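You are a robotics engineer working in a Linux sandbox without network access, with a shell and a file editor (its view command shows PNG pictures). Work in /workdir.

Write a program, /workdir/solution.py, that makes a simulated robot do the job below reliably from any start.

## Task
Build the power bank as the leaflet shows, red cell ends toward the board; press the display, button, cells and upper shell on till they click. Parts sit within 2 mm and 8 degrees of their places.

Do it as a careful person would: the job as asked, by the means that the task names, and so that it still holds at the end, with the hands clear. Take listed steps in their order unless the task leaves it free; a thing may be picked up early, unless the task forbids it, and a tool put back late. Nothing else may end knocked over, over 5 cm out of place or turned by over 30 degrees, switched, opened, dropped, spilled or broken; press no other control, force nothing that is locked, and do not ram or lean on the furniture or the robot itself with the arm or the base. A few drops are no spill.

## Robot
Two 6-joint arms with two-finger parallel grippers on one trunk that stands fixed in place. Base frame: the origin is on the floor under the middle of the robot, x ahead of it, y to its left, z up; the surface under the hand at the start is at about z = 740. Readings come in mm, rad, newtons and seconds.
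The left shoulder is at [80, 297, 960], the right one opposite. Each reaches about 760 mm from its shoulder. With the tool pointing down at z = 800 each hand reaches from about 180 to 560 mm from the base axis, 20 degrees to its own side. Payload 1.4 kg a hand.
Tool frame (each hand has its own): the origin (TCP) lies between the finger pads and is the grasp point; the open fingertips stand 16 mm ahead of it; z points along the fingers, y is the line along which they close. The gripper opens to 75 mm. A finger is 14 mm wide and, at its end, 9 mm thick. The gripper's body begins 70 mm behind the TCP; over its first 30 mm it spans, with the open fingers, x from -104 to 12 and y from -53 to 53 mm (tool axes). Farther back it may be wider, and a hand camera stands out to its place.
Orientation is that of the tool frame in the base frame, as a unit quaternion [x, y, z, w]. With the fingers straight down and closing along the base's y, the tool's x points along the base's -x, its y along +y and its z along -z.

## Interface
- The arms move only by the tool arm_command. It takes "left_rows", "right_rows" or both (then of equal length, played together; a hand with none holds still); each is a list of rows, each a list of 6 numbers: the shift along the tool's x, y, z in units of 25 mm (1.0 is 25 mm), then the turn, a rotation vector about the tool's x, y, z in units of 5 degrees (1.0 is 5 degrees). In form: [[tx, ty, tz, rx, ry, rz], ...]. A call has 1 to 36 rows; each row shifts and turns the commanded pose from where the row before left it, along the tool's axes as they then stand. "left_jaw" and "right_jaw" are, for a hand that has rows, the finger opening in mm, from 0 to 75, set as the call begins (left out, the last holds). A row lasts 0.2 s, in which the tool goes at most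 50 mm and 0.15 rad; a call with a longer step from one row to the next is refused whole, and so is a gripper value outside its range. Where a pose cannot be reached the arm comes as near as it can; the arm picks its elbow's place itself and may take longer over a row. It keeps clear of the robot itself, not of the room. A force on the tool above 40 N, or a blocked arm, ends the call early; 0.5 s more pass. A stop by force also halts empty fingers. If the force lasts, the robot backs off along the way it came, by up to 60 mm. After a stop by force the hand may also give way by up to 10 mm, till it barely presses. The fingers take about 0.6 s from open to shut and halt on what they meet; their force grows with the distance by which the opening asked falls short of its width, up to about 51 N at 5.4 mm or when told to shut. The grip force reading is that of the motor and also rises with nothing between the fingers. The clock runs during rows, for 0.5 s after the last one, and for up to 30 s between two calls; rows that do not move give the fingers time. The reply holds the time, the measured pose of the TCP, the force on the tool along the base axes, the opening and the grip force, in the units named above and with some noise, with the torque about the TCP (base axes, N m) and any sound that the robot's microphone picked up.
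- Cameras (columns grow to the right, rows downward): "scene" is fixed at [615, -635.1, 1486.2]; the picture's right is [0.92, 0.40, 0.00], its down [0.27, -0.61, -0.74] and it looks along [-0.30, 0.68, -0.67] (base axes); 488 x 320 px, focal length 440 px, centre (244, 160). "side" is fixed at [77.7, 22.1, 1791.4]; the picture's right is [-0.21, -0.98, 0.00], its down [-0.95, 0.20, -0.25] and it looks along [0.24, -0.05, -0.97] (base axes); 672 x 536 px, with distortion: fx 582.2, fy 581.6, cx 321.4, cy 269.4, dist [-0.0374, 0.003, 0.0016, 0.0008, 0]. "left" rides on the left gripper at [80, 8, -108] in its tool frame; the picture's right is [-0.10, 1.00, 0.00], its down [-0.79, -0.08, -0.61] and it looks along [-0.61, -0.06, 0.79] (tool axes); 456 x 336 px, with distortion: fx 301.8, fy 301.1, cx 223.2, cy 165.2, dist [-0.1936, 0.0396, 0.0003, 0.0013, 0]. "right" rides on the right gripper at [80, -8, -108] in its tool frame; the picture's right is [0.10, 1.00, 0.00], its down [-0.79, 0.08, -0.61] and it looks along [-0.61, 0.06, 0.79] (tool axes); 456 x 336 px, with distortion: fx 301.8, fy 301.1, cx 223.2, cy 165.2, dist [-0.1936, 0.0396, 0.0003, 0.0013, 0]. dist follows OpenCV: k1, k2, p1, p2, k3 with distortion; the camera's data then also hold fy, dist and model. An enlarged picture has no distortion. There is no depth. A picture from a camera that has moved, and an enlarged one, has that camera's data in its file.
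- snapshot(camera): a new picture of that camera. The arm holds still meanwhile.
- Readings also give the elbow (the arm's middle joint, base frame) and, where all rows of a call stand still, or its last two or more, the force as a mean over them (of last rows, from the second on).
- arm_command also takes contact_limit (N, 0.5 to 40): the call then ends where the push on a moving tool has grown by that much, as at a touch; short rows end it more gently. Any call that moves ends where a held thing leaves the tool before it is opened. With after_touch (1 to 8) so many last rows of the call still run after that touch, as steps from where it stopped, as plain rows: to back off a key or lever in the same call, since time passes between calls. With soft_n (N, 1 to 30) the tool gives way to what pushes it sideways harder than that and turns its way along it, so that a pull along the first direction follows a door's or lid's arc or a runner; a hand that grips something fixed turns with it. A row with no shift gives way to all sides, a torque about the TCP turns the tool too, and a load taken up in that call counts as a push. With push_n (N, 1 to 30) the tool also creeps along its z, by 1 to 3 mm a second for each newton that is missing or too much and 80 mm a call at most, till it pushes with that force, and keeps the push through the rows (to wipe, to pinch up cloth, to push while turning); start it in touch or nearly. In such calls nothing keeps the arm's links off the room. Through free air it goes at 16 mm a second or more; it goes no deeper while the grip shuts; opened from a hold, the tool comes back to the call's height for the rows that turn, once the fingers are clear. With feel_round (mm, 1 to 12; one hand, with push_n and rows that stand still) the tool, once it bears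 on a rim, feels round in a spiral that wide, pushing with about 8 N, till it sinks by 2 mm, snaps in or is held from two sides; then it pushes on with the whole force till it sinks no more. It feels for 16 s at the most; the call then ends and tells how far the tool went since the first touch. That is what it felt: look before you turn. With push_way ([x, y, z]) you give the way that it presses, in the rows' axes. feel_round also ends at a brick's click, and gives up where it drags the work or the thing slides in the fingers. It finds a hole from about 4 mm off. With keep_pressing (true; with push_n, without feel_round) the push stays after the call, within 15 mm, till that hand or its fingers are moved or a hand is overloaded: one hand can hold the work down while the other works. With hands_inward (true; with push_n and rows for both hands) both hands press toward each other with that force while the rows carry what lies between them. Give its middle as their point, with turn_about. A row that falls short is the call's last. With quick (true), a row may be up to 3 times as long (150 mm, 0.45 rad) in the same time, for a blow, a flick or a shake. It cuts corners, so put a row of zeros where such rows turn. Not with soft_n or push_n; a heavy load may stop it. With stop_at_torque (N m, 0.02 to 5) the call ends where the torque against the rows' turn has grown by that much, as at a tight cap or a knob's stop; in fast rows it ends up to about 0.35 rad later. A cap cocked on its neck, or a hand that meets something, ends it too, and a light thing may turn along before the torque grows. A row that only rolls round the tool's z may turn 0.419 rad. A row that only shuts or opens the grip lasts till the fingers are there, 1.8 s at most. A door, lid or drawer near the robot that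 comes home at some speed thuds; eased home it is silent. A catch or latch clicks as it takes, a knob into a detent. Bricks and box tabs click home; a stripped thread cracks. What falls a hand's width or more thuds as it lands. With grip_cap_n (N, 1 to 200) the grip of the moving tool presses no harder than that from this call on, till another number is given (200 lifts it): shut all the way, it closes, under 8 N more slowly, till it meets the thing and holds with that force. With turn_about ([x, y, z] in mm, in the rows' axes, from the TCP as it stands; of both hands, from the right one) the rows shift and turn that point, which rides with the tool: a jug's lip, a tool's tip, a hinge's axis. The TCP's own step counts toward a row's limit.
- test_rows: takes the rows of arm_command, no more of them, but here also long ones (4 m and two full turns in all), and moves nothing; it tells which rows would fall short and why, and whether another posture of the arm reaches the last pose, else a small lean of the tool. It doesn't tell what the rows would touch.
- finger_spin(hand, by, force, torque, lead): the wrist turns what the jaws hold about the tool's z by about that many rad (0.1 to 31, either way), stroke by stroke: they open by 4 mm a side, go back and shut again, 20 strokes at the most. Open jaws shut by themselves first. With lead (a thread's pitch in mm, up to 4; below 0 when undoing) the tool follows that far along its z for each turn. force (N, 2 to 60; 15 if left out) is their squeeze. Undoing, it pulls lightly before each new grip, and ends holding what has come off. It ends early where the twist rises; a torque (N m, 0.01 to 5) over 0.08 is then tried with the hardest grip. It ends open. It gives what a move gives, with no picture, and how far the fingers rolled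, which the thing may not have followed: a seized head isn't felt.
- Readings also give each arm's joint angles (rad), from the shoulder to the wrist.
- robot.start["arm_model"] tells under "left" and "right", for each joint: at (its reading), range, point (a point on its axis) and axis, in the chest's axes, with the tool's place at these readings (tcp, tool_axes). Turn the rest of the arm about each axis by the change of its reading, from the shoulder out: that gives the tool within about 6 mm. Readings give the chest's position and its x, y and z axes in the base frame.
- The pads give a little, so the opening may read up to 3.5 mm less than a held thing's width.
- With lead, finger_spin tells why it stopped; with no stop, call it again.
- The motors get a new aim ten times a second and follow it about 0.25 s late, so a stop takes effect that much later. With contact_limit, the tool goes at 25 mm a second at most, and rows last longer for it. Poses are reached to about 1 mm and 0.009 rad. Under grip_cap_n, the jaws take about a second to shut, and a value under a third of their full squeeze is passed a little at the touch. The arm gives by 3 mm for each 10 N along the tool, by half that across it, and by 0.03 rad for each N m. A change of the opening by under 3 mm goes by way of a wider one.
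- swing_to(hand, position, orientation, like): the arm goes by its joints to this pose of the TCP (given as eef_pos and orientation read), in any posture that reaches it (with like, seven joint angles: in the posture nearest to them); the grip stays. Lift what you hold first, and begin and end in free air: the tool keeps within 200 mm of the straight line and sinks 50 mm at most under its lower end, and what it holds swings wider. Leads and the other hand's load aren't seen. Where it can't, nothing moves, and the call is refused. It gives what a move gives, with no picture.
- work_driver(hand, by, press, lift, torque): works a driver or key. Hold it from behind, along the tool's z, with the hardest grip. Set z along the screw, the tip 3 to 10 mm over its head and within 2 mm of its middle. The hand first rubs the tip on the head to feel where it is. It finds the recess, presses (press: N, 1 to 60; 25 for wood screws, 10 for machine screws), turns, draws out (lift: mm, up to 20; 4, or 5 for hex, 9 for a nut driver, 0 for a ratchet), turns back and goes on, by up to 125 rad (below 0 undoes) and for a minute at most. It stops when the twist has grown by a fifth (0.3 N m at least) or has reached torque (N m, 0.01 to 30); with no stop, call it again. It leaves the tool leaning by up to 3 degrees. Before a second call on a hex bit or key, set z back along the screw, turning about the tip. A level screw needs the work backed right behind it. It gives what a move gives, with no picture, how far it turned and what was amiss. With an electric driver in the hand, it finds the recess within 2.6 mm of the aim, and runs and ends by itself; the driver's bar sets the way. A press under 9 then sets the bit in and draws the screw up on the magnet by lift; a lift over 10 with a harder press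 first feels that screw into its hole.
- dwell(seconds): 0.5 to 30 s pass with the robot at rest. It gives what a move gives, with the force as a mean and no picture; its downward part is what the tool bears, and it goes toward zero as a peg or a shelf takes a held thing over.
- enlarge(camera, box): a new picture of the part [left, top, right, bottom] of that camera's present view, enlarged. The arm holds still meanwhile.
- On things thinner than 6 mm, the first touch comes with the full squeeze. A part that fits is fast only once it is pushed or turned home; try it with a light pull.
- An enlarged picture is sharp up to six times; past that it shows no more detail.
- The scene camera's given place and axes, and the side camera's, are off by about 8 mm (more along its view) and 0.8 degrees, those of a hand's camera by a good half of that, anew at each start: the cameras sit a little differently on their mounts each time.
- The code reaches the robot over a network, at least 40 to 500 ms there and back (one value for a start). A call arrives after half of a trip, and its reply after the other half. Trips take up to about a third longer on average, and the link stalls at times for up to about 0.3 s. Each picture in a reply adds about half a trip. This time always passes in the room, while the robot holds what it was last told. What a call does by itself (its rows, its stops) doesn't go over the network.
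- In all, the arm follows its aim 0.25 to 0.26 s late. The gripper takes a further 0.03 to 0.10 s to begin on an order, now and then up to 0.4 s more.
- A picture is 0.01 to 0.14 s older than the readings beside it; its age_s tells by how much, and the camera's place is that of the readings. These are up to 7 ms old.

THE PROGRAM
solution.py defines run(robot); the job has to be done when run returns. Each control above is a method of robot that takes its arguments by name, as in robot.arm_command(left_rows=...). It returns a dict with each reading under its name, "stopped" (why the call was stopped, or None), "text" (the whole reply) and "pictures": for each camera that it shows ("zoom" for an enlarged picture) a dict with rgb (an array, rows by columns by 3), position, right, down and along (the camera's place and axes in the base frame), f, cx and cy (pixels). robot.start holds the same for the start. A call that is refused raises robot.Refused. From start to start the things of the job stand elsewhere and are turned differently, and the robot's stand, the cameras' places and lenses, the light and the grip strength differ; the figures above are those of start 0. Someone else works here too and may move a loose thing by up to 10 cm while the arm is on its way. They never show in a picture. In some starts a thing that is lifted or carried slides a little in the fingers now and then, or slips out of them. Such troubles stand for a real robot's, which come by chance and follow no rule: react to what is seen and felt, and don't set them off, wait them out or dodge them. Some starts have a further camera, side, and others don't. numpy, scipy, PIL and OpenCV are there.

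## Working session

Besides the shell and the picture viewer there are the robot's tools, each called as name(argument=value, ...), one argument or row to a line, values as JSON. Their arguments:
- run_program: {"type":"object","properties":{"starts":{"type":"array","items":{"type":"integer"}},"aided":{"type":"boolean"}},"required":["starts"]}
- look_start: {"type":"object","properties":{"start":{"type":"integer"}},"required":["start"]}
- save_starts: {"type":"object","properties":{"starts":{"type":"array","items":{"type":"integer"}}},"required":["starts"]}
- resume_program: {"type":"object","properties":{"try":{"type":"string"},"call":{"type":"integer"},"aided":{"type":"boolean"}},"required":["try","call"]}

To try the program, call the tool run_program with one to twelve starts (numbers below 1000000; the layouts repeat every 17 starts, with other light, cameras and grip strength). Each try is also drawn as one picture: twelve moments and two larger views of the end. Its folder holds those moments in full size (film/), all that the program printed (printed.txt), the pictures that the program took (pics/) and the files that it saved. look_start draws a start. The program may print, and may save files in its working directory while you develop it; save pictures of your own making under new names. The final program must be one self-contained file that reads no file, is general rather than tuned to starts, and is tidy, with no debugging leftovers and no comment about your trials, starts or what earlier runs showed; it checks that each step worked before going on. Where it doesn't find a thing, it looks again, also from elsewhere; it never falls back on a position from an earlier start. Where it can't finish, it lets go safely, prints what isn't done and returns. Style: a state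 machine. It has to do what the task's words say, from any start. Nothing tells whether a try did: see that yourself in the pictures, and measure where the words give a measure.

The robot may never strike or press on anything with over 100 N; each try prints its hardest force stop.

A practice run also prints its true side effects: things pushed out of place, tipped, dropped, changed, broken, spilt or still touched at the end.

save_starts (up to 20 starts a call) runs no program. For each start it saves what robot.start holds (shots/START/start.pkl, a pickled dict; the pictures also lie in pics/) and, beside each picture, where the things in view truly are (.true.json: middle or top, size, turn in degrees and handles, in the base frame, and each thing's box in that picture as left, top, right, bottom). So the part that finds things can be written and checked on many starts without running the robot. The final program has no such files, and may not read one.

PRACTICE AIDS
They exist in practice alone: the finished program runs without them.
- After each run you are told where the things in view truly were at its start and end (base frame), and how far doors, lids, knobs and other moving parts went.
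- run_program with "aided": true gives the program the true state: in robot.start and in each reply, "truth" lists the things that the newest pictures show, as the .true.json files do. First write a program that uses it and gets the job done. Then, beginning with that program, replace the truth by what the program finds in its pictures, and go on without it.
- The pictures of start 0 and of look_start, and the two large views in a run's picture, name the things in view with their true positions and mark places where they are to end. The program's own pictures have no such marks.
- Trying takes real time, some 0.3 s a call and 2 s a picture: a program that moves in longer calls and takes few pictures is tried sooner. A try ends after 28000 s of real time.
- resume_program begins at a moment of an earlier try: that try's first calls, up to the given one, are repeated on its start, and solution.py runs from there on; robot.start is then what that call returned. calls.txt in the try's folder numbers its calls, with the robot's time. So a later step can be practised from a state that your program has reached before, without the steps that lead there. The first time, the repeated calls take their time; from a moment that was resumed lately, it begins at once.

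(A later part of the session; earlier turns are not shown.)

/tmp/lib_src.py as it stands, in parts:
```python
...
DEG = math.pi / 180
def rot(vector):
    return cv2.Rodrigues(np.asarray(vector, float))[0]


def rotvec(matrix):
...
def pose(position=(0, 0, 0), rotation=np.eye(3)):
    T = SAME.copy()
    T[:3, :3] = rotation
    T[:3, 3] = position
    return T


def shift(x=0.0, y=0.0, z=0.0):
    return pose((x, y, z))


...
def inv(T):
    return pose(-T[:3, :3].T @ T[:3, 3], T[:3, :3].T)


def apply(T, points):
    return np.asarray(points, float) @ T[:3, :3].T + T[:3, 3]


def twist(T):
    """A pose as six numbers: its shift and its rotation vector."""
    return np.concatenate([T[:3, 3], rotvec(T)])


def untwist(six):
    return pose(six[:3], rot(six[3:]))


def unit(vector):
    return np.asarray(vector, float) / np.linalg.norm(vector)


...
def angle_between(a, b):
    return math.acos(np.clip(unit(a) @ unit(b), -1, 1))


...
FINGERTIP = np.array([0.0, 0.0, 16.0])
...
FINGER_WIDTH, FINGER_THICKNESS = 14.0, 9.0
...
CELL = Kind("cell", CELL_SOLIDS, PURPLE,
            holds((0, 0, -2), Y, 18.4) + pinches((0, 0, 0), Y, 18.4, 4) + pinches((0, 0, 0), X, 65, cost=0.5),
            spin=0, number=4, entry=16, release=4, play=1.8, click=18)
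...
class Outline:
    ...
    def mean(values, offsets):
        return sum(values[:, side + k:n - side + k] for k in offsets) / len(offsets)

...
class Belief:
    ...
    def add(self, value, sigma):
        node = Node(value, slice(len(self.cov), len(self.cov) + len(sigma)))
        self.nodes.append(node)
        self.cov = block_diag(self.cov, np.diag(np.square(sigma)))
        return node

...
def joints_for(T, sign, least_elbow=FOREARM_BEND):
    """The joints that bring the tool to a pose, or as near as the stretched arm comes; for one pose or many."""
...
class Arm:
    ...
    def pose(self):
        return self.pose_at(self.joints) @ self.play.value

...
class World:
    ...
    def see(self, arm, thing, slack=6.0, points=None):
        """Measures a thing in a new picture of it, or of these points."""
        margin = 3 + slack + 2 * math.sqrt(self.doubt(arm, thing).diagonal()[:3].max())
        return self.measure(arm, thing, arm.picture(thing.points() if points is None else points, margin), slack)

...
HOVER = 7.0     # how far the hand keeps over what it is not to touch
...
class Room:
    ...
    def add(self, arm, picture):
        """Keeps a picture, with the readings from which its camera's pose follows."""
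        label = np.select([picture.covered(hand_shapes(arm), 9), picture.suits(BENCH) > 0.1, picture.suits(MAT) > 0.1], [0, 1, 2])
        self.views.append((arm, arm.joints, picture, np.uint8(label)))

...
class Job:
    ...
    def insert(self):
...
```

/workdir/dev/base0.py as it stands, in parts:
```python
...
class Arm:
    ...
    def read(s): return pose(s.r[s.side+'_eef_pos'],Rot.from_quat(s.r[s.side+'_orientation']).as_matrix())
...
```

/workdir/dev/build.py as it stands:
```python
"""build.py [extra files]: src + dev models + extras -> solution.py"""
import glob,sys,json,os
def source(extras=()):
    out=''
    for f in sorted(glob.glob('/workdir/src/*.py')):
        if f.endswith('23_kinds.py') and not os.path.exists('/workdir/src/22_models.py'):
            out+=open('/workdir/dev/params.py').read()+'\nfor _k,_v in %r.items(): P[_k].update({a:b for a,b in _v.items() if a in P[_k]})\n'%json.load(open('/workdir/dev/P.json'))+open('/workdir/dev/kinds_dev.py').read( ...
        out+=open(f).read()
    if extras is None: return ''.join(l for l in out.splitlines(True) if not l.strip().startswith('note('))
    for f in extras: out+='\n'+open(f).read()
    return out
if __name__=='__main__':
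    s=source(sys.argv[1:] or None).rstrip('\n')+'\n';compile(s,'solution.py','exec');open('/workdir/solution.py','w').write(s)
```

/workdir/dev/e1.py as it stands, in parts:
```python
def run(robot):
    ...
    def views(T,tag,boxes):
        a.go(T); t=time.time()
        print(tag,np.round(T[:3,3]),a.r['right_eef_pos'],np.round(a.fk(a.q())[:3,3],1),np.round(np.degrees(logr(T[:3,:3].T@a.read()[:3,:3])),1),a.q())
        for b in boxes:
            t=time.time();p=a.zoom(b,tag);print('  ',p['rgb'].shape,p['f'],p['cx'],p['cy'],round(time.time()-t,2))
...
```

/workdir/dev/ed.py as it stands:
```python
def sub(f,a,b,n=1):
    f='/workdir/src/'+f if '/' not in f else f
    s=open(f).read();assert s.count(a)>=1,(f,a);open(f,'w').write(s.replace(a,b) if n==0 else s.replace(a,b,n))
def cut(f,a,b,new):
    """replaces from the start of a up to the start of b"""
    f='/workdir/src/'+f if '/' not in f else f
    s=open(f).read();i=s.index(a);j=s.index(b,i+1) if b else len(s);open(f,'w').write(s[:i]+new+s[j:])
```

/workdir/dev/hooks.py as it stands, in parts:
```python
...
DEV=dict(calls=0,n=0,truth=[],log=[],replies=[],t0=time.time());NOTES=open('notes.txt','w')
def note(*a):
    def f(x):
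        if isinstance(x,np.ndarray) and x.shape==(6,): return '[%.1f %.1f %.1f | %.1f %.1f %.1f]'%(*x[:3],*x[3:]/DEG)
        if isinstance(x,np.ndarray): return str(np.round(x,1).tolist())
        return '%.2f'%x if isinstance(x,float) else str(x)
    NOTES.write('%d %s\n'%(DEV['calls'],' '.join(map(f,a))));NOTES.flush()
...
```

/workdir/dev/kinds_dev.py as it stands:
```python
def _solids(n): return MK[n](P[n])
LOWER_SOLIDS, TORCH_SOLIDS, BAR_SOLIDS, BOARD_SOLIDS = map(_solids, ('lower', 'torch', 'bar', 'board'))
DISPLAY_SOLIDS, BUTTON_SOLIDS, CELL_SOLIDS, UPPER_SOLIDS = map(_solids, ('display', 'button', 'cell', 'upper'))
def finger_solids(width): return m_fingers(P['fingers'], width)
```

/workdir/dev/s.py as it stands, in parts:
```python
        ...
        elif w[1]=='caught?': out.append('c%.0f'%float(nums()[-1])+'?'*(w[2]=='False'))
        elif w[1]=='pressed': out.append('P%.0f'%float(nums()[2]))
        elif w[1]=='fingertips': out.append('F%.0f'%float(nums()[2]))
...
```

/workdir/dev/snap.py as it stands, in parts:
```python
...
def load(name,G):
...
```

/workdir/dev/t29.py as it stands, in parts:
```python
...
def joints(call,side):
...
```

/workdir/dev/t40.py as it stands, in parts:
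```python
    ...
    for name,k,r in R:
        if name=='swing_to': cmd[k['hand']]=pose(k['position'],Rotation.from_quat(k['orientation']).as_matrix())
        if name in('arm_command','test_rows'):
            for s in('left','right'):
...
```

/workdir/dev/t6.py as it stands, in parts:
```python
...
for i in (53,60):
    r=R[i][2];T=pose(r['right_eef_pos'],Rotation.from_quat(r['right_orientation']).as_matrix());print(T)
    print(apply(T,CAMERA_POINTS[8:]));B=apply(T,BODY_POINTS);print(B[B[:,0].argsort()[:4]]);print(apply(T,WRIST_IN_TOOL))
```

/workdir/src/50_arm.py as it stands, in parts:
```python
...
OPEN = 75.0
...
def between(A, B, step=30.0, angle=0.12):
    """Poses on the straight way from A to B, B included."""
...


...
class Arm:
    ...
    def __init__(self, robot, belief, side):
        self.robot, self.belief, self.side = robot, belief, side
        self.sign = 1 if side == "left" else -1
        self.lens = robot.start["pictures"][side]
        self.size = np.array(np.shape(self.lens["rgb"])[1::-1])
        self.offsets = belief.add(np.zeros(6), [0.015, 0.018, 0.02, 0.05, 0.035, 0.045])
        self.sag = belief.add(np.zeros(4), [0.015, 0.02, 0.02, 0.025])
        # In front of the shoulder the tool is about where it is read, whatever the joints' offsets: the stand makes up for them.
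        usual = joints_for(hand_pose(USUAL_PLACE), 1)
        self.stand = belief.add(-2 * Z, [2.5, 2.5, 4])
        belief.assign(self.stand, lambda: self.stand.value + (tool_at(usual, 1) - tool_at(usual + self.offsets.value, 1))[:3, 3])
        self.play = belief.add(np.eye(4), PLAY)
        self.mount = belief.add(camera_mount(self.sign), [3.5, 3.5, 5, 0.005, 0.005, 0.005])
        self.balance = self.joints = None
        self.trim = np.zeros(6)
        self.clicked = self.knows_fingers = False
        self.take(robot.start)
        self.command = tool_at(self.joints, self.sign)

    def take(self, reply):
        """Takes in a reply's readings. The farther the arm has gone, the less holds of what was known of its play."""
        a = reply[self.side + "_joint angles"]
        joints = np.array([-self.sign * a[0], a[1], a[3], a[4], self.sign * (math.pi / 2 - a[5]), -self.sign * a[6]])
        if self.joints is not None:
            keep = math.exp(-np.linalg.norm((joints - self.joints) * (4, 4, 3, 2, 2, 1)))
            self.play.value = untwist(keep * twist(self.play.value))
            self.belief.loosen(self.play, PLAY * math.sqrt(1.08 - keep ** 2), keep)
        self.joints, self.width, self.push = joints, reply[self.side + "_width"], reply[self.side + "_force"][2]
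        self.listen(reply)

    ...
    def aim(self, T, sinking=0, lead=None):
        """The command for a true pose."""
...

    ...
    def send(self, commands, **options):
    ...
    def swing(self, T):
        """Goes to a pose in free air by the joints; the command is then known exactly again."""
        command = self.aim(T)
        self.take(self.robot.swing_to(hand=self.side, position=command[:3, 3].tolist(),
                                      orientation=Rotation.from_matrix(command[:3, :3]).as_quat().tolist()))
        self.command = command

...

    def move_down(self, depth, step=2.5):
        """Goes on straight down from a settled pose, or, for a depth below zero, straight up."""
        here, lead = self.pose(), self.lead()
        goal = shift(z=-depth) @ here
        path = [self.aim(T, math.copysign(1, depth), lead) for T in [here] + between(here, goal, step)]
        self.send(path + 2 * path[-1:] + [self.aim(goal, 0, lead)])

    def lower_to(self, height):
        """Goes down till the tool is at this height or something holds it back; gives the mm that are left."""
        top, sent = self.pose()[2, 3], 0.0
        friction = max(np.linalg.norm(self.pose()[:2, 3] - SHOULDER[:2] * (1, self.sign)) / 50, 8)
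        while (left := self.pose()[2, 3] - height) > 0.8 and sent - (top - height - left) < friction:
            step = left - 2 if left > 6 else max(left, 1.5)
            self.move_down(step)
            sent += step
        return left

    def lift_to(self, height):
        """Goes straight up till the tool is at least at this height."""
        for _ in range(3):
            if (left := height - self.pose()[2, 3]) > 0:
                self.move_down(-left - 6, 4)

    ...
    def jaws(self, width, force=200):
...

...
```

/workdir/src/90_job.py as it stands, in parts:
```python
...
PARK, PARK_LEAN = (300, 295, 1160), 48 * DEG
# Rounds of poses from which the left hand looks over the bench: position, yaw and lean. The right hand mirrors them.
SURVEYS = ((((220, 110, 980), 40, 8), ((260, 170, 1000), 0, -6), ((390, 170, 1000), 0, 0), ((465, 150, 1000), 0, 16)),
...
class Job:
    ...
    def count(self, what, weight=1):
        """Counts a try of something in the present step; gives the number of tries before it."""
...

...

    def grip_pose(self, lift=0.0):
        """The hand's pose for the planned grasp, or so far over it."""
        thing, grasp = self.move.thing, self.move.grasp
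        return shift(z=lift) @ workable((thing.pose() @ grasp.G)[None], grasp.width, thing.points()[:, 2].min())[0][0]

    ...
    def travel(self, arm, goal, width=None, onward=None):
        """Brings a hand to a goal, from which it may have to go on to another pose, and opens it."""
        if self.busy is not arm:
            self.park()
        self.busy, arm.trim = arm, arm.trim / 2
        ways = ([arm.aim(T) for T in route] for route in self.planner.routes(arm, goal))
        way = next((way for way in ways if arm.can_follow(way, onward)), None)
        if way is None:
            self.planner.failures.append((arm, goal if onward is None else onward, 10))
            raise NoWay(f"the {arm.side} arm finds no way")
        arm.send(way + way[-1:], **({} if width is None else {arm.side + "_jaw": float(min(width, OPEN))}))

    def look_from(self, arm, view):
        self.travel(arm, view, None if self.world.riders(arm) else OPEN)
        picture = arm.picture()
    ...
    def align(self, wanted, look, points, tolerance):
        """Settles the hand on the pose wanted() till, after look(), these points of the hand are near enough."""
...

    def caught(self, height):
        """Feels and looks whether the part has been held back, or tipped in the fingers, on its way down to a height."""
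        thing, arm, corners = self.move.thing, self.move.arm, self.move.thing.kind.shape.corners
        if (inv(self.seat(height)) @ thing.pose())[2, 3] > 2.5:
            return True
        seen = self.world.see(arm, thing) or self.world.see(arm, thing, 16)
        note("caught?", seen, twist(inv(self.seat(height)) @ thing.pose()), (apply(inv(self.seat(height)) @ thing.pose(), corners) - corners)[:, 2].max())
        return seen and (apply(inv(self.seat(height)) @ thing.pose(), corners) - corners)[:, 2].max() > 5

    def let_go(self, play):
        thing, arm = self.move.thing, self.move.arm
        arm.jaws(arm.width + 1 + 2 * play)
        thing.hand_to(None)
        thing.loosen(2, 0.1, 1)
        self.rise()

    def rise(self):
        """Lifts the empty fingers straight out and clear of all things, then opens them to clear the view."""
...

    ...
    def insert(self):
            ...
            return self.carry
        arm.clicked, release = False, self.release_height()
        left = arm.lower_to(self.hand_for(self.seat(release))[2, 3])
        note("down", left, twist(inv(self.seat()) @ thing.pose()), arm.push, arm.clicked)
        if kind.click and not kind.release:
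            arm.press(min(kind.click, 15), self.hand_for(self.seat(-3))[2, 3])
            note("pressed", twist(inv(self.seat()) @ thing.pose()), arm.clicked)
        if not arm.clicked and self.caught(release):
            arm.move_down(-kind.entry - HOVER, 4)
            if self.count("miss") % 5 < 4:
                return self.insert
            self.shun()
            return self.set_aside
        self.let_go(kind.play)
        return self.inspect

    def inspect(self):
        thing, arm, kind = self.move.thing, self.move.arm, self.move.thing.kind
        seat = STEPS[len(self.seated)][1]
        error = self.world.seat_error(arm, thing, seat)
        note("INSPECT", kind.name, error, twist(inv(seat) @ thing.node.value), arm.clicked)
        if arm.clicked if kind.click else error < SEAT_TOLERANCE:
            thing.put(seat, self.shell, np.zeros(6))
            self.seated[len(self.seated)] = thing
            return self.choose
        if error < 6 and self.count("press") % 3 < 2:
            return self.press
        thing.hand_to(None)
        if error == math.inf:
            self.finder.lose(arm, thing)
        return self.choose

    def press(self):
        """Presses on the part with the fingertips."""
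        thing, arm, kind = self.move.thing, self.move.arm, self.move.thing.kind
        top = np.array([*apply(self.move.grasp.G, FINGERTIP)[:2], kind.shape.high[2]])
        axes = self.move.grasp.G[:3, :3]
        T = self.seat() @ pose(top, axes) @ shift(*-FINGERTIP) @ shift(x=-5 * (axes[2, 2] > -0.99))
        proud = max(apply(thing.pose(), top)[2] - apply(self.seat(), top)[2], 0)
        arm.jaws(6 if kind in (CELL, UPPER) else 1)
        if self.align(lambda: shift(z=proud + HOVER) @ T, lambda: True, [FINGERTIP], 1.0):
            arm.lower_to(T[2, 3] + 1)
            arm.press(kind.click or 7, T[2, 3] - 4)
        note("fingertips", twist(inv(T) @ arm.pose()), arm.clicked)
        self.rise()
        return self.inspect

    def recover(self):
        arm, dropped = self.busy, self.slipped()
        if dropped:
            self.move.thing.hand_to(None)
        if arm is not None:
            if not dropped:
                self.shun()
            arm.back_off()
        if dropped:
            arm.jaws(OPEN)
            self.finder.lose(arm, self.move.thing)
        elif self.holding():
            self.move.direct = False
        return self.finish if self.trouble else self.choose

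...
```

```bash
cd /workdir; python3 - <<'E'
import pickle,sys,numpy as np
sys.path.insert(0,'/workdir/dev')
from build import source
exec(source(None))
start,R=pickle.load(open('/workdir/runs/030_start9/replies.pkl','rb'))
cmd=None;out=[]
for n,(name,k,r) in enumerate(R,1):
    if name=='swing_to' and k['hand']=='right': cmd=pose(k['position'],Rotation.from_quat(k['orientation']).as_matrix())
    if name=='arm_command' and 'right_rows' in k:
        qs=[]
        for row in k['right_rows']: cmd=cmd@untwist(np.array(row)*np.repeat([25,5*DEG],3));qs.append(joints_for(cmd,-1))
        if 690<n<900 and len(k['right_rows'])==28 and n%3==0: print(n,(cmd[:3,3]-r['right_eef_pos']).round(),np.round(rotvec(Rotation.from_quat(r['right_orientation']).as_matrix().T@cmd[:3,:3])/DEG,1),np.round(r['right_joint angles'],2),np.min(qs,0).round(2)[[0,5]],np.max(qs,0).round(2)[[0,5]],np.round(r['right_force']))
print(R[858][2]['text'])
print(np.round(R[858][1]['right_rows'][:4],3))
E
```

```text
693 [3. 0. 3.] [ 0.4 -0.3 -0.2] [ 0.82  0.63  0.    1.87  0.56  1.54 -1.27] [ 0.8  -1.32] [ 0.83 -1.24] [-2. -2.  0.]
717 [-0. -2. -3.] [ 0.  -0.3  0.1] [ 0.96  0.98  0.    1.1   0.96  1.56 -0.6 ] [ 0.94 -0.64] [ 0.98 -0.56] [-2. -2. -0.]
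735 [-0. -0.  3.] [ 0.5 -1.   0. ] [ 0.96  0.97  0.    1.15  0.92  1.55 -0.6 ] [ 0.94 -0.64] [ 0.98 -0.56] [-4. -5. -0.]
747 [ 2. -5.  1.] [ 0.3 -0.9 -0. ] [ 0.96  0.96  0.    1.16  0.91  1.55 -0.6 ] [ 0.94 -0.64] [ 0.97 -0.57] [ 0.  1. -2.]
753 [ 0. -2. -0.] [ 0.5 -1.   0.2] [ 0.96  0.97  0.    1.15  0.92  1.54 -0.61] [ 0.93 -0.65] [ 0.97 -0.57] [-5. -6. -1.]
759 [-0. -5.  1.] [ 0.4 -0.9 -0.1] [ 0.96  0.97  0.    1.16  0.91  1.54 -0.6 ] [ 0.93 -0.64] [ 0.97 -0.57] [ 4.  8. -1.]
765 [-1. -5.  0.] [ 0.4 -0.9 -0.3] [ 0.96  0.97  0.    1.15  0.92  1.54 -0.6 ] [ 0.93 -0.64] [ 0.97 -0.57] [ 6. 10. -0.]
792 [ 1. -7. -0.] [ 0.8 -0.6 -0.2] [ 0.83  0.62  0.    1.84  0.6   1.55 -1.26] [ 0.8  -1.31] [ 0.83 -1.24] [-1. -1. -2.]
807 [ 2. -6.  5.] [ 0.4 -1.2  0. ] [ 0.96  0.98  0.    1.15  0.92  1.54 -0.61] [ 0.92 -0.66] [ 0.96 -0.58] [ 6. 10. -2.]
813 [ 1. -8.  3.] [ 0.3 -1.3 -0.3] [ 0.96  0.97  0.    1.14  0.93  1.55 -0.6 ] [ 0.93 -0.66] [ 0.96 -0.58] [-1. -1.  0.]
819 [ 2. -9.  2.] [ 0.6 -1.2  0.1] [ 0.96  0.98  0.    1.13  0.94  1.55 -0.61] [ 0.93 -0.65] [ 0.97 -0.58] [ -9. -12.   0.]
831 [  1. -10.   2.] [ 0.6 -1.3 -0. ] [ 0.96  0.98  0.    1.13  0.94  1.55 -0.6 ] [ 0.93 -0.65] [ 0.97 -0.58] [-6. -8. -1.]
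837 [ 2. -9.  6.] [ 0.3 -1.3  0. ] [ 0.97  0.99  0.    1.14  0.92  1.55 -0.59] [ 0.93 -0.65] [ 0.97 -0.57] [3. 5. 1.]
843 [ 4. -9.  7.] [ 0.6 -1.3 -0.3] [ 0.96  0.98  0.    1.14  0.93  1.55 -0.6 ] [ 0.92 -0.66] [ 0.96 -0.58] [ 4.  7. -0.]
849 [  4. -11.   8.] [ 0.4 -1.2  0. ] [ 0.96  0.98  0.    1.12  0.94  1.55 -0.6 ] [ 0.92 -0.66] [ 0.96 -0.58] [-3. -2. -0.]
855 [ 5. -9.  9.] [ 0.5 -1.6  0.1] [ 0.96  0.99  0.    1.12  0.94  1.55 -0.6 ] [ 0.92 -0.66] [ 0.96 -0.58] [-5. -9. -1.]
861 [  2. -11.   8.] [ 0.5 -1.5 -0.3] [ 0.96  0.98  0.    1.12  0.94  1.55 -0.6 ] [ 0.92 -0.66] [ 0.96 -0.58] [-0. -1. -2.]
867 [  3. -11.  11.] [ 0.4 -1.6 -0.3] [ 0.96  0.99  0.    1.12  0.93  1.55 -0.6 ] [ 0.92 -0.66] [ 0.96 -0.58] [ 6.  9. -1.]
879 [  5. -11.  13.] [ 0.7 -1.8 -0.3] [ 0.96  1.    0.    1.12  0.94  1.54 -0.61] [ 0.92 -0.67] [ 0.96 -0.59] [ 1.  1. -0.]
885 [  3. -16.   8.] [ 0.5 -1.1 -0.3] [ 0.96  1.    0.    1.1   0.93  1.54 -0.6 ] [ 0.92 -0.66] [ 0.96 -0.58] [ 6.  8. -0.]
891 [  3. -16.  10.] [ 0.7 -1.9 -0.3] [ 0.96  0.99  0.    1.11  0.93  1.55 -0.6 ] [ 0.92 -0.66] [ 0.96 -0.58] [ 1.  1. -2.]
897 [  0. -16.   7.] [ 0.5 -1.8 -0.4] [ 0.96  0.98  0.    1.11  0.94  1.55 -0.6 ] [ 0.92 -0.66] [ 0.96 -0.58] [-2. -3. -0.]
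time_s: 2246.8
left_eef_pos: [303.1, 293.2, 1140.7]
left_orientation: [-0.022, 0.93, 0.014, 0.367]
left_force: [-0.3, 1.2, -0.9]
left_torque: [-0.02, 0.01, 0.04]
left_width: 74.9
left_grasp_force: 0.0
left_joint angles: [0.075, -0.44, 0.0, 1.625, 1.21, 1.663, 0.086]
left_elbow: [-31.3, 308.2, 1200.4]
right_eef_pos: [346.5, 70.8, 788.9]
right_orientation: [-0.702, 0.71, 0.018, 0.046]
right_force: [-2.2, -4.8, -0.3]
right_torque: [0.02, -0.03, -0.01]
right_width: 17.3
right_grasp_force: 18.2
right_joint angles: [0.958, 0.984, 0.0, 1.124, 0.935, 1.552, -0.599]
right_elbow: [196.7, -105.9, 1108.5]
right joints allow a turn about the tool's z of: [2.793, -1.396]
chest position: [0.2, -0.6, 960.2]
chest axes: [[1.0, 0.0, 0.0], [0.0, 1.0, 0.0], [0.0, 0.0, 1.0]]
[[-0.08   0.205 -0.713  0.214  0.337  0.224]
 [ 0.008 -0.004  0.043 -0.013 -0.009 -0.01 ]
 [ 0.169 -0.318  0.096 -0.566 -0.422 -0.432]
 [ 0.002  0.008  0.041  0.012  0.01   0.01 ]]
```

```bash
cd /workdir; sed -n 859p runs/030_start9/calls.txt | cut -c1-300; cat > dev/t43.py <<'E'
import pickle,sys,numpy as np
sys.path.insert(0,'/workdir/dev')
from build import source
exec(source(None))
start,R=pickle.load(open('/workdir/runs/030_start9/replies.pkl','rb'))
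U=np.repeat([25,5*DEG],3)
def eul(o): return lambda r: pose(r[:3]*25,Rotation.from_euler(o,r[3:]*5*DEG).as_matrix())
def dead(t,a): return lambda r: untwist(np.r_[r[:3]*(np.linalg.norm(r[:3])>t),r[3:]*(np.linalg.norm(r[3:])>a)]*U)
M={'plain':lambda r:untwist(r*U),'r2':lambda r:untwist(r.round(2)*U),'r3':lambda r:untwist(r.round(3)*U),'xyz':eul('xyz'),'XYZ':eul('XYZ'),
 'turn first':lambda r:pose(rotation=rot(r[3:]*5*DEG))@pose(r[:3]*25),'mid':lambda r:pose(rotation=rot(r[3:]*2.5*DEG))@pose(r[:3]*25,rot(r[3:]*2.5*DEG)),'dead':dead(.02,.02),'dead2':dead(0,.02)}
for nm,f in M.items():
    cmd=None;out=[]
    for n,(name,k,r) in enumerate(R,1):
        if name=='swing_to' and k['hand']=='right': cmd=pose(k['position'],Rotation.from_quat(k['orientation']).as_matrix())
        if name=='arm_command' and 'right_rows' in k:
            for row in k['right_rows']: cmd=cmd@f(np.array(row))
            if len(k['right_rows'])==28 and n>430: out.append(np.r_[cmd[:3,3]-r['right_eef_pos'],rotvec(Rotation.from_quat(r['right_orientation']).as_matrix().T@cmd[:3,:3])/DEG])
    out=np.array(out);print(nm,[o.mean(0).round(1).tolist() for o in np.array_split(out,4)])
E
python3 dev/t43.py
```

```text
859 2246.8 s arm_command
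plain [[0.7, -3.7, 1.1, 0.3, -0.8, -0.0], [1.6, -14.2, 9.7, 0.4, -1.7, -0.2], [2.8, -19.7, 12.2, 0.4, -2.1, -0.2], [-0.5, -20.6, 6.4, -1.0, -2.2, 0.8]]
r2 [[-10.2, -2.0, 10.6, 0.0, -1.4, 0.4], [-39.6, -14.6, 41.6, -0.8, -3.6, 0.8], [-64.0, -21.1, 61.8, -0.3, -5.0, -0.6], [-77.6, -24.0, 77.1, -2.4, -4.4, 0.0]]
r3 [[0.5, -3.9, 1.3, 0.4, -0.7, -0.1], [1.2, -14.5, 9.3, 0.3, -1.6, -0.1], [1.8, -19.5, 12.3, -0.0, -2.1, 0.2], [-1.5, -19.9, 7.0, -1.5, -1.9, 1.5]]
xyz [[4.0, -8.4, -7.4, -6.5, 7.0, -1.3], [4.6, -20.0, -4.0, -16.1, 18.0, -11.3], [45.3, -17.8, 45.9, -34.0, 19.5, -14.1], [24.2, -45.5, 38.9, -33.7, 44.5, -16.2]]
XYZ [[-3.7, 0.1, 10.0, 6.8, -8.7, 1.0], [-3.3, -10.8, 24.3, 15.0, -22.8, 10.9], [-18.2, 11.6, -24.8, 33.3, -25.4, 14.9], [-6.0, 12.2, -2.0, 30.7, -48.9, 18.9]]
turn first [[-110.4, -7.2, -69.5, 0.3, -0.8, -0.0], [-119.8, 73.3, -167.2, 0.4, -1.7, -0.2], [-121.8, 153.1, -246.3, 0.4, -2.1, -0.2], [-207.3, 191.0, -313.5, -1.0, -2.2, 0.8]]
mid [[-54.9, -5.2, -34.4, 0.3, -0.8, -0.0], [-59.0, 29.8, -79.0, 0.4, -1.7, -0.2], [-59.4, 66.9, -117.3, 0.4, -2.1, -0.2], [-103.9, 85.5, -154.0, -1.0, -2.2, 0.8]]
dead [[1.0, -4.5, 1.5, -0.9, -2.1, -1.2], [2.6, -17.1, 11.9, -3.4, -6.0, -3.6], [13.6, -24.8, 6.0, -3.7, -10.6, -5.4], [5.9, -32.5, 10.9, -10.6, -10.8, -5.2]]
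dead2 [[1.0, -4.5, 1.5, -0.9, -2.1, -1.2], [2.6, -17.1, 11.9, -3.4, -6.0, -3.6], [13.6, -24.8, 6.0, -3.7, -10.6, -5.4], [5.9, -32.5, 10.9, -10.6, -10.8, -5.2]]
```

```bash
cd /workdir; cat > dev/t44.py <<'E'
import pickle,sys,glob,numpy as np
sys.path.insert(0,'/workdir/dev')
from build import source
exec(source(None))
U=np.repeat([25,5*DEG],3)
for d in sorted(glob.glob('/workdir/runs/'+sys.argv[1])):
  start,R=pickle.load(open(d+'/replies.pkl','rb'))
  for s in('left','right'):
    cmd=None;out=[];sw=0
    for n,(name,k,r) in enumerate(R,1):
        if name=='swing_to' and k['hand']==s: cmd=pose(k['position'],Rotation.from_quat(k['orientation']).as_matrix());sw+=1
        if name=='arm_command' and s+'_rows' in k:
            for row in k[s+'_rows']: cmd=cmd@untwist(np.array(row)*U)
            if len(k[s+'_rows'])==28: out.append(np.r_[cmd[:3,3]-r[s+'_eef_pos'],rotvec(Rotation.from_quat(r[s+'_orientation']).as_matrix().T@cmd[:3,:3])/DEG])
    if len(out)>8: out=np.array(out);print(d[18:],s[0],len(out),sw,*[o.mean(0).round()[:3].astype(int).tolist() for o in np.array_split(out,4)],out[-len(out)//4:].mean(0).round(1)[3:])
E
python3 dev/t44.py '029_*'; python3 - <<'E'
import pickle
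start,R=pickle.load(open('/workdir/runs/030_start9/replies.pkl','rb'))
for n in(159,160,358,359,423): print(n,R[n-1][0],R[n-1][2]['time_s'],R[n-1][2]['right_eef_pos'],R[n-1][1].get('position'),[l for l in R[n-1][2]['text'].split('\n') if not l.startswith(('left','right','chest','time'))])
E
```

```text
start136 l 63 2 [2, 0, 0] [2, 0, 3] [-1, 2, -1] [-3, 3, -4] [-0.2  0.2 -0.3]
start136 r 65 2 [2, 0, -1] [0, 1, 1] [-2, 1, 2] [1, 1, -2] [ 0.1 -0.1 -0. ]
start141 l 30 1 [-1, -1, 1] [-1, 0, -2] [0, 0, -1] [0, -1, 1] [-0.1 -0.   0.1]
start141 r 40 1 [2, 0, 1] [3, 0, 0] [6, 2, -1] [2, 1, 0] [ 0.1 -0.4 -0.1]
start143 l 113 2 [5, -5, -1] [8, -7, -1] [0, -2, 0] [-1, -3, 1] [ 0.  -0.   0.1]
start143 r 16 1 [1, 1, -1] [-1, 0, 0] [2, 4, -1] [-5, 4, 1] [-0.3 -0.4  0.5]
start144 l 24 3 [0, 0, -2] [2, -2, 0] [2, -1, -3] [1, 0, 0] [ 0.1 -0.1  0.1]
start144 r 106 2 [1, 0, 0] [3, -2, 1] [3, -2, 2] [2, -3, 1] [-0.3 -0.7  0.2]
start149 r 12 14 [1, 1, 2] [0, 2, 0] [-1, 0, 0] [2, 1, 0] [ 0.  -0.4 -0. ]
start151 l 85 1 [0, 0, 1] [0, -1, 5] [1, -3, 2] [1, -5, 3] [-1.2 -0.4 -0.1]
start152 l 50 1 [1, -2, -1] [3, -4, 1] [2, -5, 1] [1, -7, 4] [-0.  -0.2 -0.2]
start152 r 43 1 [0, -2, 1] [-1, -2, 3] [1, 0, 3] [0, -4, 5] [ 0.4 -0.7 -0.1]
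start174 l 72 1 [1, -1, 0] [2, 0, 3] [1, -1, 5] [2, -5, 6] [-0.   0.2  0.2]
start174 r 31 1 [1, 2, -2] [0, 2, -1] [2, 3, 1] [2, 2, 2] [ 0.  -0.1 -0.1]
159 arm_command 270.0 [325.9, 27.7, 859.8] None []
160 swing_to 271.0 [324.8, 27.9, 859.5] [324.9081129886692, 28.793587762753628, 858.6148801426177] []
358 arm_command 803.1 [292.2, -293.6, 1174.6] None []
359 swing_to 804.1 [292.3, -294.1, 1174.5] [292.7353525350767, -293.61847290623257, 1174.1048180663327] []
423 swing_to 990.1 [336.0, 22.3, 868.6] [340.294145737565, 25.81480145925623, 870.0532826110089] []
```

```bash
cd /workdir; cat > /tmp/e.py <<'E'
exec(open('/workdir/dev/ed.py').read())
sub('50_arm.py','''        a = reply[self.side + "_joint angles"]
''','''        self.angles = a = [float(angle) for angle in reply[self.side + "_joint angles"]]
''')
sub('50_arm.py','self.balance = self.joints = None','self.balance = self.joints = self.angles = None')
sub('50_arm.py','''        """Goes to a pose in free air by the joints; the command is then known exactly again."""
        command = self.aim(T)
        self.take(self.robot.swing_to(hand=self.side, position=command[:3, 3].tolist(),''','''        """Goes to a pose in free air by the joints. The command, which drifts with the rows, is then known exactly again."""
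        command = self.aim(T)
        self.take(self.robot.swing_to(hand=self.side, like=self.angles, position=command[:3, 3].tolist(),''')
cut('50_arm.py','    def move_down(','    def lower_to','''    def move_by(self, way, step=2.5):
        """Goes on in a straight line from a settled pose."""
        here, lead = self.pose(), self.lead()
        goal = pose(way) @ here
        path = [self.aim(T, -unit(way)[2], lead) for T in [here] + between(here, goal, step)]
        self.send(path + 2 * path[-1:] + [self.aim(goal, 0, lead)])

''')
sub('50_arm.py','self.move_down(step)','self.move_by(-step * Z)')
sub('50_arm.py','self.move_down(-left - 6, 4)','self.move_by((left + 6) * Z, 4)')
sub('90_job.py','arm.move_down(-kind.entry - HOVER, 4)','arm.move_by((kind.entry + HOVER) * Z, 4)')
sub('90_job.py','''{arm.side + "_jaw": float(min(width, OPEN))}))
''','''{arm.side + "_jaw": float(min(width, OPEN))}))
        with contextlib.suppress(self.robot.Refused):
            arm.swing(goal)
''')
cut('90_job.py','    def caught(','    def let_go','''    def caught(self, height):
        """Feels and looks whether the part has been held back, or tipped in the fingers, on its way down to a height."""
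        thing, arm, held = self.move.thing, self.move.arm, self.move.thing.node.value
        if (inv(self.seat(height)) @ thing.pose())[2, 3] > 2.5:
            return True
        if not (self.world.see(arm, thing) or self.world.see(arm, thing, 16)):
            return False
        corners = thing.kind.shape.corners
        proud = (apply(thing.pose(), corners) - apply(self.seat(height), corners))[:, 2].max()
        note("caught?", True, twist(inv(self.seat(height)) @ thing.pose()), proud)
        return proud > 5 or thing.kind is CELL and angle_between(held[:3, 0], thing.node.value[:3, 0]) > 1.8 * DEG

''')
sub('90_job.py','''    def grip_pose(self''','''    def tips_at(self, point):
        """The pose of the hand, turned as it held its part, with the fingertips at a point given in the seat's frame."""
        return self.seat() @ pose(point, self.move.grasp.G[:3, :3]) @ shift(*-FINGERTIP)

    def grip_pose(self''')
sub('90_job.py','''        axes = self.move.grasp.G[:3, :3]
        T = self.seat() @ pose(top, axes) @ shift(*-FINGERTIP) @ shift(x=-5 * (axes[2, 2] > -0.99))
''','''        T = self.tips_at(top) @ shift(x=-5 * (self.move.grasp.G[2, 2] > -0.99))
''')
sub('90_job.py','''        if error < 6 and self.count("press") % 3 < 2:
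            return self.press
''','''        if kind is CELL and error < 18 and abs(thing.pose()[2, 0]) > 6 * DEG and self.count("push") % 4 < 3:
            return self.push
        if error < 6 and self.count("press") % 4 < 2 + (kind is CELL):
            return self.press
''')
sub('90_job.py','''    def recover(self):''','''    def push(self):
        """Pushes on the end at which a cell is propped up, along its length, so that it drops."""
        arm, outward = self.move.arm, np.sign(self.move.thing.pose()[2, 0]) * X
        T = self.tips_at((CELL.shape.high[0] + 22) * outward + (CELL.shape.high[2] + 4) * Z)
        T = shift(z=FINGER_WIDTH / 2 * abs(T[2, 0])) @ T
        way = self.seat()[:3, :3] @ -outward
        arm.jaws(1)
        if self.align(lambda: shift(z=HOVER) @ T, lambda: True, [FINGERTIP], 1.5):
            arm.lower_to(T[2, 3])
            arm.move_by(22 * way)
            note("pushed", twist(inv(T) @ arm.pose()), arm.push)
            arm.move_by(-12 * way)
        self.rise()
        arm.move_by(40 * way, 8)
        return self.inspect

    def recover(self):''')
sub('/workdir/dev/s.py',"        elif w[1]=='pressed'","        elif w[1]=='pushed': n=nums();out.append('PUSH(%.0f,%.0f,%.0f)'%tuple(map(float,n[:3])))\n        elif w[1]=='BLIND': out.append('B')\n        elif w[1]=='pressed'")
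E
python3 /tmp/e.py; cat > dev/tilt.py <<'E'
# ---- provoke cells that catch on the bar ----
STEPS=(STEPS[1],)+STEPS[5:9]
_insert,_caught,_seat=Job.insert,Job.caught,Job.seat
def insert(self):
    n=len(self.seated);DEV['prov']=n>0 and n not in DEV.setdefault('done',set())
    r=_insert(self)
    if r!=self.carry and n>0: DEV['done'].add(n)
    DEV['prov']=False
    return r
def seat(self,height=0.0):
    T=_seat(self,height)
    return T@shift(x=-4.2*np.sign(STEPS[len(self.seated)][1][0,3])) if DEV.get('prov') and height>15 else T
def caught(self,h):
    r=_caught(self,h)
    if DEV.get('prov'): note('BLIND');return False
    return r
Job.insert,Job.caught,Job.seat=insert,caught,seat
DEV['cap']=650
E
python3 dev/build.py dev/hooks.py dev/tilt.py
```

```text
(no output)
```

run_program(
  starts=[14,9,2,12],
)

```text
start 14: the program ran to its end; ended at 1458 s after 651 calls; force stops 0; side effects: none; picture: runs/031_start14/film.png
truly, at the start (base frame, mm): white lower shell middle [277.0, 0.0, 747.0], turned -75.0 degrees; black contact bar middle [465.0, -266.0, 748.0], turned 173.0 degrees; yellow torch module middle [327.0, -134.0, 748.0], turned -68.0 degrees; green charger board middle [457.0, -31.0, 747.0], turned -139.0 degrees; blue charge display middle [324.0, -251.0, 747.0], turned 149.0 degrees; red button cap middle [470.0, 275.0, 748.0], turned -52.0 degrees; purple cell middle [510.0, 177.0, 752.0], turned 91.0 degrees; purple cell middle [462.0, -115.0, 752.0], turned 168.0 degrees; purple cell middle [534.0, 236.0, 752.0], turned -2.0 degrees; purple cell middle [414.0, 328.0, 749.0], turned 106.0 degrees; grey upper shell middle [306.0, 238.0, 748.0], turned 67.0 degrees; red banana plug middle [430.0, -378.0, 745.0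], turned -90.0 degrees; red test lead middle [320.0, -410.0, 743.0]; leaflet middle [691.0, 32.0, 873.0], turned -90.0 degrees
truly, at the end (base frame, mm): white lower shell middle [260.0, -14.0, 747.0], turned -76.0 degrees; black contact bar middle [258.0, -4.0, 750.0], turned -76.0 degrees; yellow torch module middle [327.0, -134.0, 748.0], turned -68.0 degrees; green charger board middle [457.0, -31.0, 747.0], turned -139.0 degrees; blue charge display middle [324.0, -251.0, 747.0], turned 149.0 degrees; red button cap middle [470.0, 275.0, 748.0], turned -52.0 degrees; purple cell middle [238.0, 28.0, 752.0], turned -76.0 degrees; purple cell middle [260.0, 33.0, 752.0], turned -76.0 degrees; purple cell middle [534.0, 236.0, 752.0], turned -2.0 degrees; purple cell middle [414.0, 328.0, 749.0], turned 106.0 degrees; grey upper shell middle [306.0, 238.0, 748.0], turned 67.0 degrees; leaflet middle [691.0, 32.0, 873.0], turned -90.0 degrees; red test lead middle [320.0, -410.0, 743.0]; red banana plug middle [430.0, -378.0, 745.0], turned -90.0 degrees
CRASH  line 1012, in picture
    reply = self.robot.enlarge(camera=self.side, box=frame.tolist())
  File "solution.py", line 2324, in call
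    if DEV['calls']>DEV.get('cap',1400): raise RuntimeError('call cap')
                                         ^^^^^^^^^^^^^^^^^^^^^^^^^^^^^^
RuntimeError: call cap

start 9: the program ran to its end; ended at 1052 s after 503 calls; force stops 0; side effects: none; picture: runs/031_start9/film.png
truly, at the start (base frame, mm): white lower shell middle [300.0, 45.0, 747.0], turned 121.0 degrees; black contact bar middle [502.0, -288.0, 748.0], turned -160.0 degrees; yellow torch module middle [498.0, 103.0, 751.0], turned -92.0 degrees; green charger board middle [446.0, -47.0, 747.0], turned -14.0 degrees; blue charge display middle [511.0, 207.0, 750.0], turned -73.0 degrees; red button cap middle [424.0, -312.0, 748.0], turned -39.0 degrees; purple cell middle [449.0, -118.0, 752.0], turned 21.0 degrees; purple cell middle [483.0, 49.0, 752.0], turned 68.0 degrees; purple cell middle [239.0, 251.0, 749.0], turned -140.0 degrees; purple cell middle [473.0, 144.0, 752.0], turned 32.0 degrees; grey upper shell middle [337.0, 312.0, 748.0], turned -89.0 degrees; red test lead middle [320.0, -410.0, 743.0]; red banana plug middle [429.0, -378.0, 745.0], turned -90.0 degrees; red banana plug middle [429.0, -442.0, 745.0], turned -90.0 degrees; black banana plug middle [430.0, -508.0, 745.0], turned -90.0 degrees
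truly, at the end (base frame, mm): white lower shell middle [307.0, 46.0, 747.0], turned 120.0 degrees; black contact bar middle [312.0, 38.0, 750.0], turned -60.0 degrees; yellow torch module middle [498.0, 103.0, 751.0], turned -92.0 degrees; green charger board middle [446.0, -47.0, 747.0], turned -14.0 degrees; blue charge display middle [511.0, 207.0, 750.0], turned -73.0 degrees; red button cap middle [424.0, -312.0, 748.0], turned -39.0 degrees; purple cell middle [339.0, 12.0, 752.0], turned 120.0 degrees; purple cell middle [304.0, 75.0, 752.0], turned 120.0 degrees; purple cell middle [284.0, 63.0, 752.0], turned 120.0 degrees; purple cell middle [320.0, 1.0, 752.0], turned 120.0 degrees; grey upper shell middle [340.0, 309.0, 748.0], turned -88.0 degrees; red test lead middle [320.0, -410.0, 743.0]; red banana plug middle [429.0, -378.0, 745.0], turned -90.0 degrees
Interrupted: the left arm was stopped: stopped in row 10 (left hand): the held thing left the tool; the commanded pose is now the measured one
Interrupted: the left arm was stopped: stopped in row 9 (left hand): the held thing left the tool; the commanded pose is now the measured one
The power bank is built.

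start 2: the program ran to its end; ended at 791 s after 397 calls; force stops 0; side effects: none; picture: runs/031_start2/film.png
truly, at the start (base frame, mm): white lower shell middle [315.0, 25.0, 747.0], turned -90.0 degrees; black contact bar middle [371.0, -212.0, 748.0], turned -145.0 degrees; yellow torch module middle [345.0, -143.0, 748.0], turned 169.0 degrees; green charger board middle [487.0, -149.0, 747.0], turned 101.0 degrees; blue charge display middle [509.0, 67.0, 750.0], turned -28.0 degrees; red button cap middle [574.0, -143.0, 748.0], turned 50.0 degrees; purple cell middle [388.0, 109.0, 752.0], turned 2.0 degrees; purple cell middle [486.0, -68.0, 752.0], turned -109.0 degrees; purple cell middle [361.0, -18.0, 749.0], turned -110.0 degrees; purple cell middle [264.0, -138.0, 749.0], turned -56.0 degrees; grey upper shell middle [284.0, 285.0, 748.0], turned -68.0 degrees; black banana plug middle [430.0, -508.0, 745.0], turned -90.0 degrees; red banana plug middle [429.0, -442.0, 745.0], turned -90.0 degrees; red test lead middle [320.0, -410.0, 743.0]; red banana plug middle [429.0, -378.0, 745.0], turned -90.0 degrees; wiring chart middle [774.0, -610.0, 873.0], turned -90.0 degrees
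truly, at the end (base frame, mm): white lower shell middle [313.0, 30.0, 747.0], turned -91.0 degrees; black contact bar middle [312.0, 40.0, 750.0], turned -90.0 degrees; yellow torch module middle [345.0, -143.0, 748.0], turned 169.0 degrees; green charger board middle [487.0, -149.0, 747.0], turned 101.0 degrees; blue charge display middle [509.0, 67.0, 750.0], turned -28.0 degrees; red button cap middle [574.0, -143.0, 748.0], turned 50.0 degrees; purple cell middle [302.0, 76.0, 752.0], turned -90.0 degrees; purple cell middle [324.0, 75.0, 752.0], turned -91.0 degrees; purple cell middle [324.0, 4.0, 752.0], turned -91.0 degrees; purple cell middle [301.0, 4.0, 752.0], turned -91.0 degrees; grey upper shell middle [284.0, 285.0, 748.0], turned -68.0 degrees; red test lead middle [320.0, -410.0, 743.0]; red banana plug middle [429.0, -378.0, 745.0], turned -90.0 degrees
The power bank is built.

start 12: the program ran to its end; ended at 839 s after 425 calls; force stops 0; side effects: none; picture: runs/031_start12/film.png
truly, at the start (base frame, mm): white lower shell middle [295.0, -72.0, 747.0], turned -94.0 degrees; black contact bar middle [446.0, 87.0, 748.0], turned 125.0 degrees; yellow torch module middle [493.0, 111.0, 748.0], turned 20.0 degrees; green charger board middle [317.0, -237.0, 744.0], turned -103.0 degrees; blue charge display middle [394.0, -321.0, 747.0], turned -167.0 degrees; red button cap middle [593.0, 26.0, 751.0], turned 90.0 degrees; purple cell middle [499.0, -112.0, 752.0], turned 122.0 degrees; purple cell middle [600.0, -72.0, 752.0], turned -11.0 degrees; purple cell middle [492.0, 211.0, 749.0], turned 13.0 degrees; purple cell middle [565.0, -147.0, 749.0], turned 49.0 degrees; grey upper shell middle [614.0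, 190.0, 748.0], turned -143.0 degrees; red banana plug middle [213.0, -324.0, 745.0], turned -135.0 degrees; leaflet middle [756.0, -162.0, 873.0], turned -130.0 degrees
truly, at the end (base frame, mm): white lower shell middle [295.0, -71.0, 747.0], turned -94.0 degrees; black contact bar middle [295.0, -62.0, 750.0], turned 86.0 degrees; yellow torch module middle [493.0, 111.0, 748.0], turned 20.0 degrees; green charger board middle [317.0, -237.0, 744.0], turned -103.0 degrees; blue charge display middle [394.0, -321.0, 747.0], turned -167.0 degrees; red button cap middle [593.0, 26.0, 751.0], turned 90.0 degrees; purple cell middle [309.0, -27.0, 752.0], turned -94.0 degrees; purple cell middle [282.0, -97.0, 752.0], turned -94.0 degrees; purple cell middle [287.0, -26.0, 752.0], turned -94.0 degrees; purple cell middle [304.0, -99.0, 752.0], turned -94.0 degrees; grey upper shell middle [614.0, 190.0, 748.0], turned -143.0 degrees; red banana plug middle [213.0, -324.0, 745.0], turned -135.0 degrees
The power bank is built.
```

```bash
cd /workdir; python3 dev/s.py '031_*' | cut -c1-220
```

```text
== 031_start12 The power bank is built.
128 cont L6 2: a2 g(-1,0,-0) a6 D-1(-0.2,-0.4) c-1 I=0.47 
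167 cell L0 2: a1 g(-1,-2,1) a2 D0(2.8,-1.0) c4 B I=3.45 a2 ! F-0 I=1.51 
205 cell R3 6: a2 g(1,-0,0) a3 D1(1.3,2.3) c2 B I=9.44 a3 PUSH(-25,-2,3) I=1.11 a2 ! F-0 I=1.56 
266 cell R48~ 7: a4 g(-1,2,2) aside 
300 cell R1 2: a2 g(-0,1,-0) a5 D-0(-1.9,-1.0) c-0 B I=1.37 a3 ! F-0 I=0.75 
349 cell R4~ 8: a2 g(-1,0,0) aside 
381 cell R1 2: a1 g(1,0,2) a4 D0(-3.7,-1.0) c0 B I=1.09 a2 ! F0 I=1.82
== 031_start14 ror('call cap') |                                          ^^^^^^^^^^^^^^^^^^^^^^^^^^^^^^ | RuntimeError: call cap
125 cont R7 3: a1 g(1,0,-0) a2 D-1(-3.1,0.3) c-1 I=0.45 
155 cell L0 2: a1 g(-1,-1,2) a3 D0(3.6,1.0) c8 B I=9.98 a2 PUSH(19,-2,3) I=1.21 a2 ! F-0 I=1.08 
211 cell R1 3: a2 g(2,-2,2) aside 
244 cell L0 2: a2 g(-2,0,-1) a2 D0(2.9,-0.0) c2 B I=9.17 a2 PUSH(20,-2,6) I=11.61 a2 PUSH(22,-2,6) I=11.97 a2 PUSH(21,-1,5) I=14.00 
311 cell L0 34: a2 g(-3,1,-8) 
326 cell L101~ 36: a2 g(3,-3,-8) 
341 cell R5~ 36: 
348 cell L101~ 31: a2 g(3,-2,-11) 
365 cell R1 40: a1 g(-1,-1,-15) 
380 cell L0 42: a1 g(0,-0,-11) 
395 cell R101~ 42: a3 g(2,3,-13) 
414 cell Rr~ 41: a2 g(-13,-3,1) 
429 cell R5 43: a2 g(-8,0,-14) 
443 cell L101~ 40: a2 g(4,-0,-14) 
461 cell R101~ 43: a2 g(4,2,-14) 
478 cell R101~ 45: a1 g(4,2,-16) 
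490 cell Lr~ 46: a1 g(-18,5,-7) 
505 cell R1 46: a3 g(-1,-1,-15) 
524 cell L4 47: a2 g(-7,3,-10) 
541 cell Rr~ 46: 
548 cell L0 46: a2 ! g(-1,1,-10) 
565 cell R101~ 46: a2 g(3,-2,-11) 
582 cell Lr~ 33: 
589 cell Rr~ 49: a2 g(-17,-7,-1) 
606 cell L0 47: 
613 cell Lr~ 48: a2 g(-13,8,4) 
628 cell L101~ 50: a4 g(3,-1,-12) 
646 cell L0 13: <651 Traceback (most recent call last):>
== 031_start2 The power bank is built.
122 cont R1 2: a3 g(0,-1,0) a3 D0(-2.0,1.9) c0 I=0.51 
157 cell L0 2: a3 g(-2,-2,-0) a3 D1(1.5,1.5) c9 B I=0.59 a4 ! F-1 I=0.68 
207 cell R3 5: a1 g(2,0,0) a3 D1(0.8,2.0) c1 B I=11.67 a2 PUSH(-23,-2,2) I=0.81 a3 ! F-1 I=0.27 
270 cell R8~ 6: a3 g(1,2,-1) aside 
307 cell R1 2: a2 g(-2,4,1) a4 D5(-4.4,-1.1) B I=1.68 a1 ! F0 I=2.48 
350 cell R1 10: a2 g(-0,-0,-1) a2 D0(-3.9,-1.2) c0 B I=1.38 a2 ! F0 I=0.94
== 031_start9 (left hand): the held thing left the tool; the commanded pose is now the measured one | The power bank is built.
117 cont R6 4: a2 g(-1,-1,0) a3 D-1(0.1,-0.3) c-1 I=0.42 
149 cell R0 2: a1 g(-1,0,-2) a1 aside 
185 cell R0 2: a4 g(1,0,2) a2 D5(4.7,-1.0) B I=9.18 a1 PUSH(21,-2,6) I=1.74 a2 ! F0 I=1.18 
239 cell L2~ 6: a1 g(1,2,1) aside 
269 cell L1 2: a2 g(-1,-0,4) aside 
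294 cell L1 2: a1 g(-0,-1,0) <stopped in row 10 (left hand): the held thing left the tool;> 
311 cell L1 2: a1 g(-1,0,1) a3 D2(-0.0,-0.3) c2 B I=8.48 a2 PUSH(-21,2,2) ! I=0.32 
353 cell R4~ 6: a1 g(-1,0,0) aside 
379 cell L1 2: a2 g(-0,1,-0) a2 D-1(-2.5,1.0) c-0 B I=1.21 a2 ! F0 I=2.00 
421 cell L51~ 8: a1 g(1,-1,-4) 
435 cell L101~ 10: a2 g(-2,-1,-1) <stopped in row 9 (left hand): the held thing left the tool;> 
457 cell L1 3: a1 g(1,1,0) a4 D0(-3.5,0.8) c0 B I=2.48 a3 ! F-1 I=1.57
```

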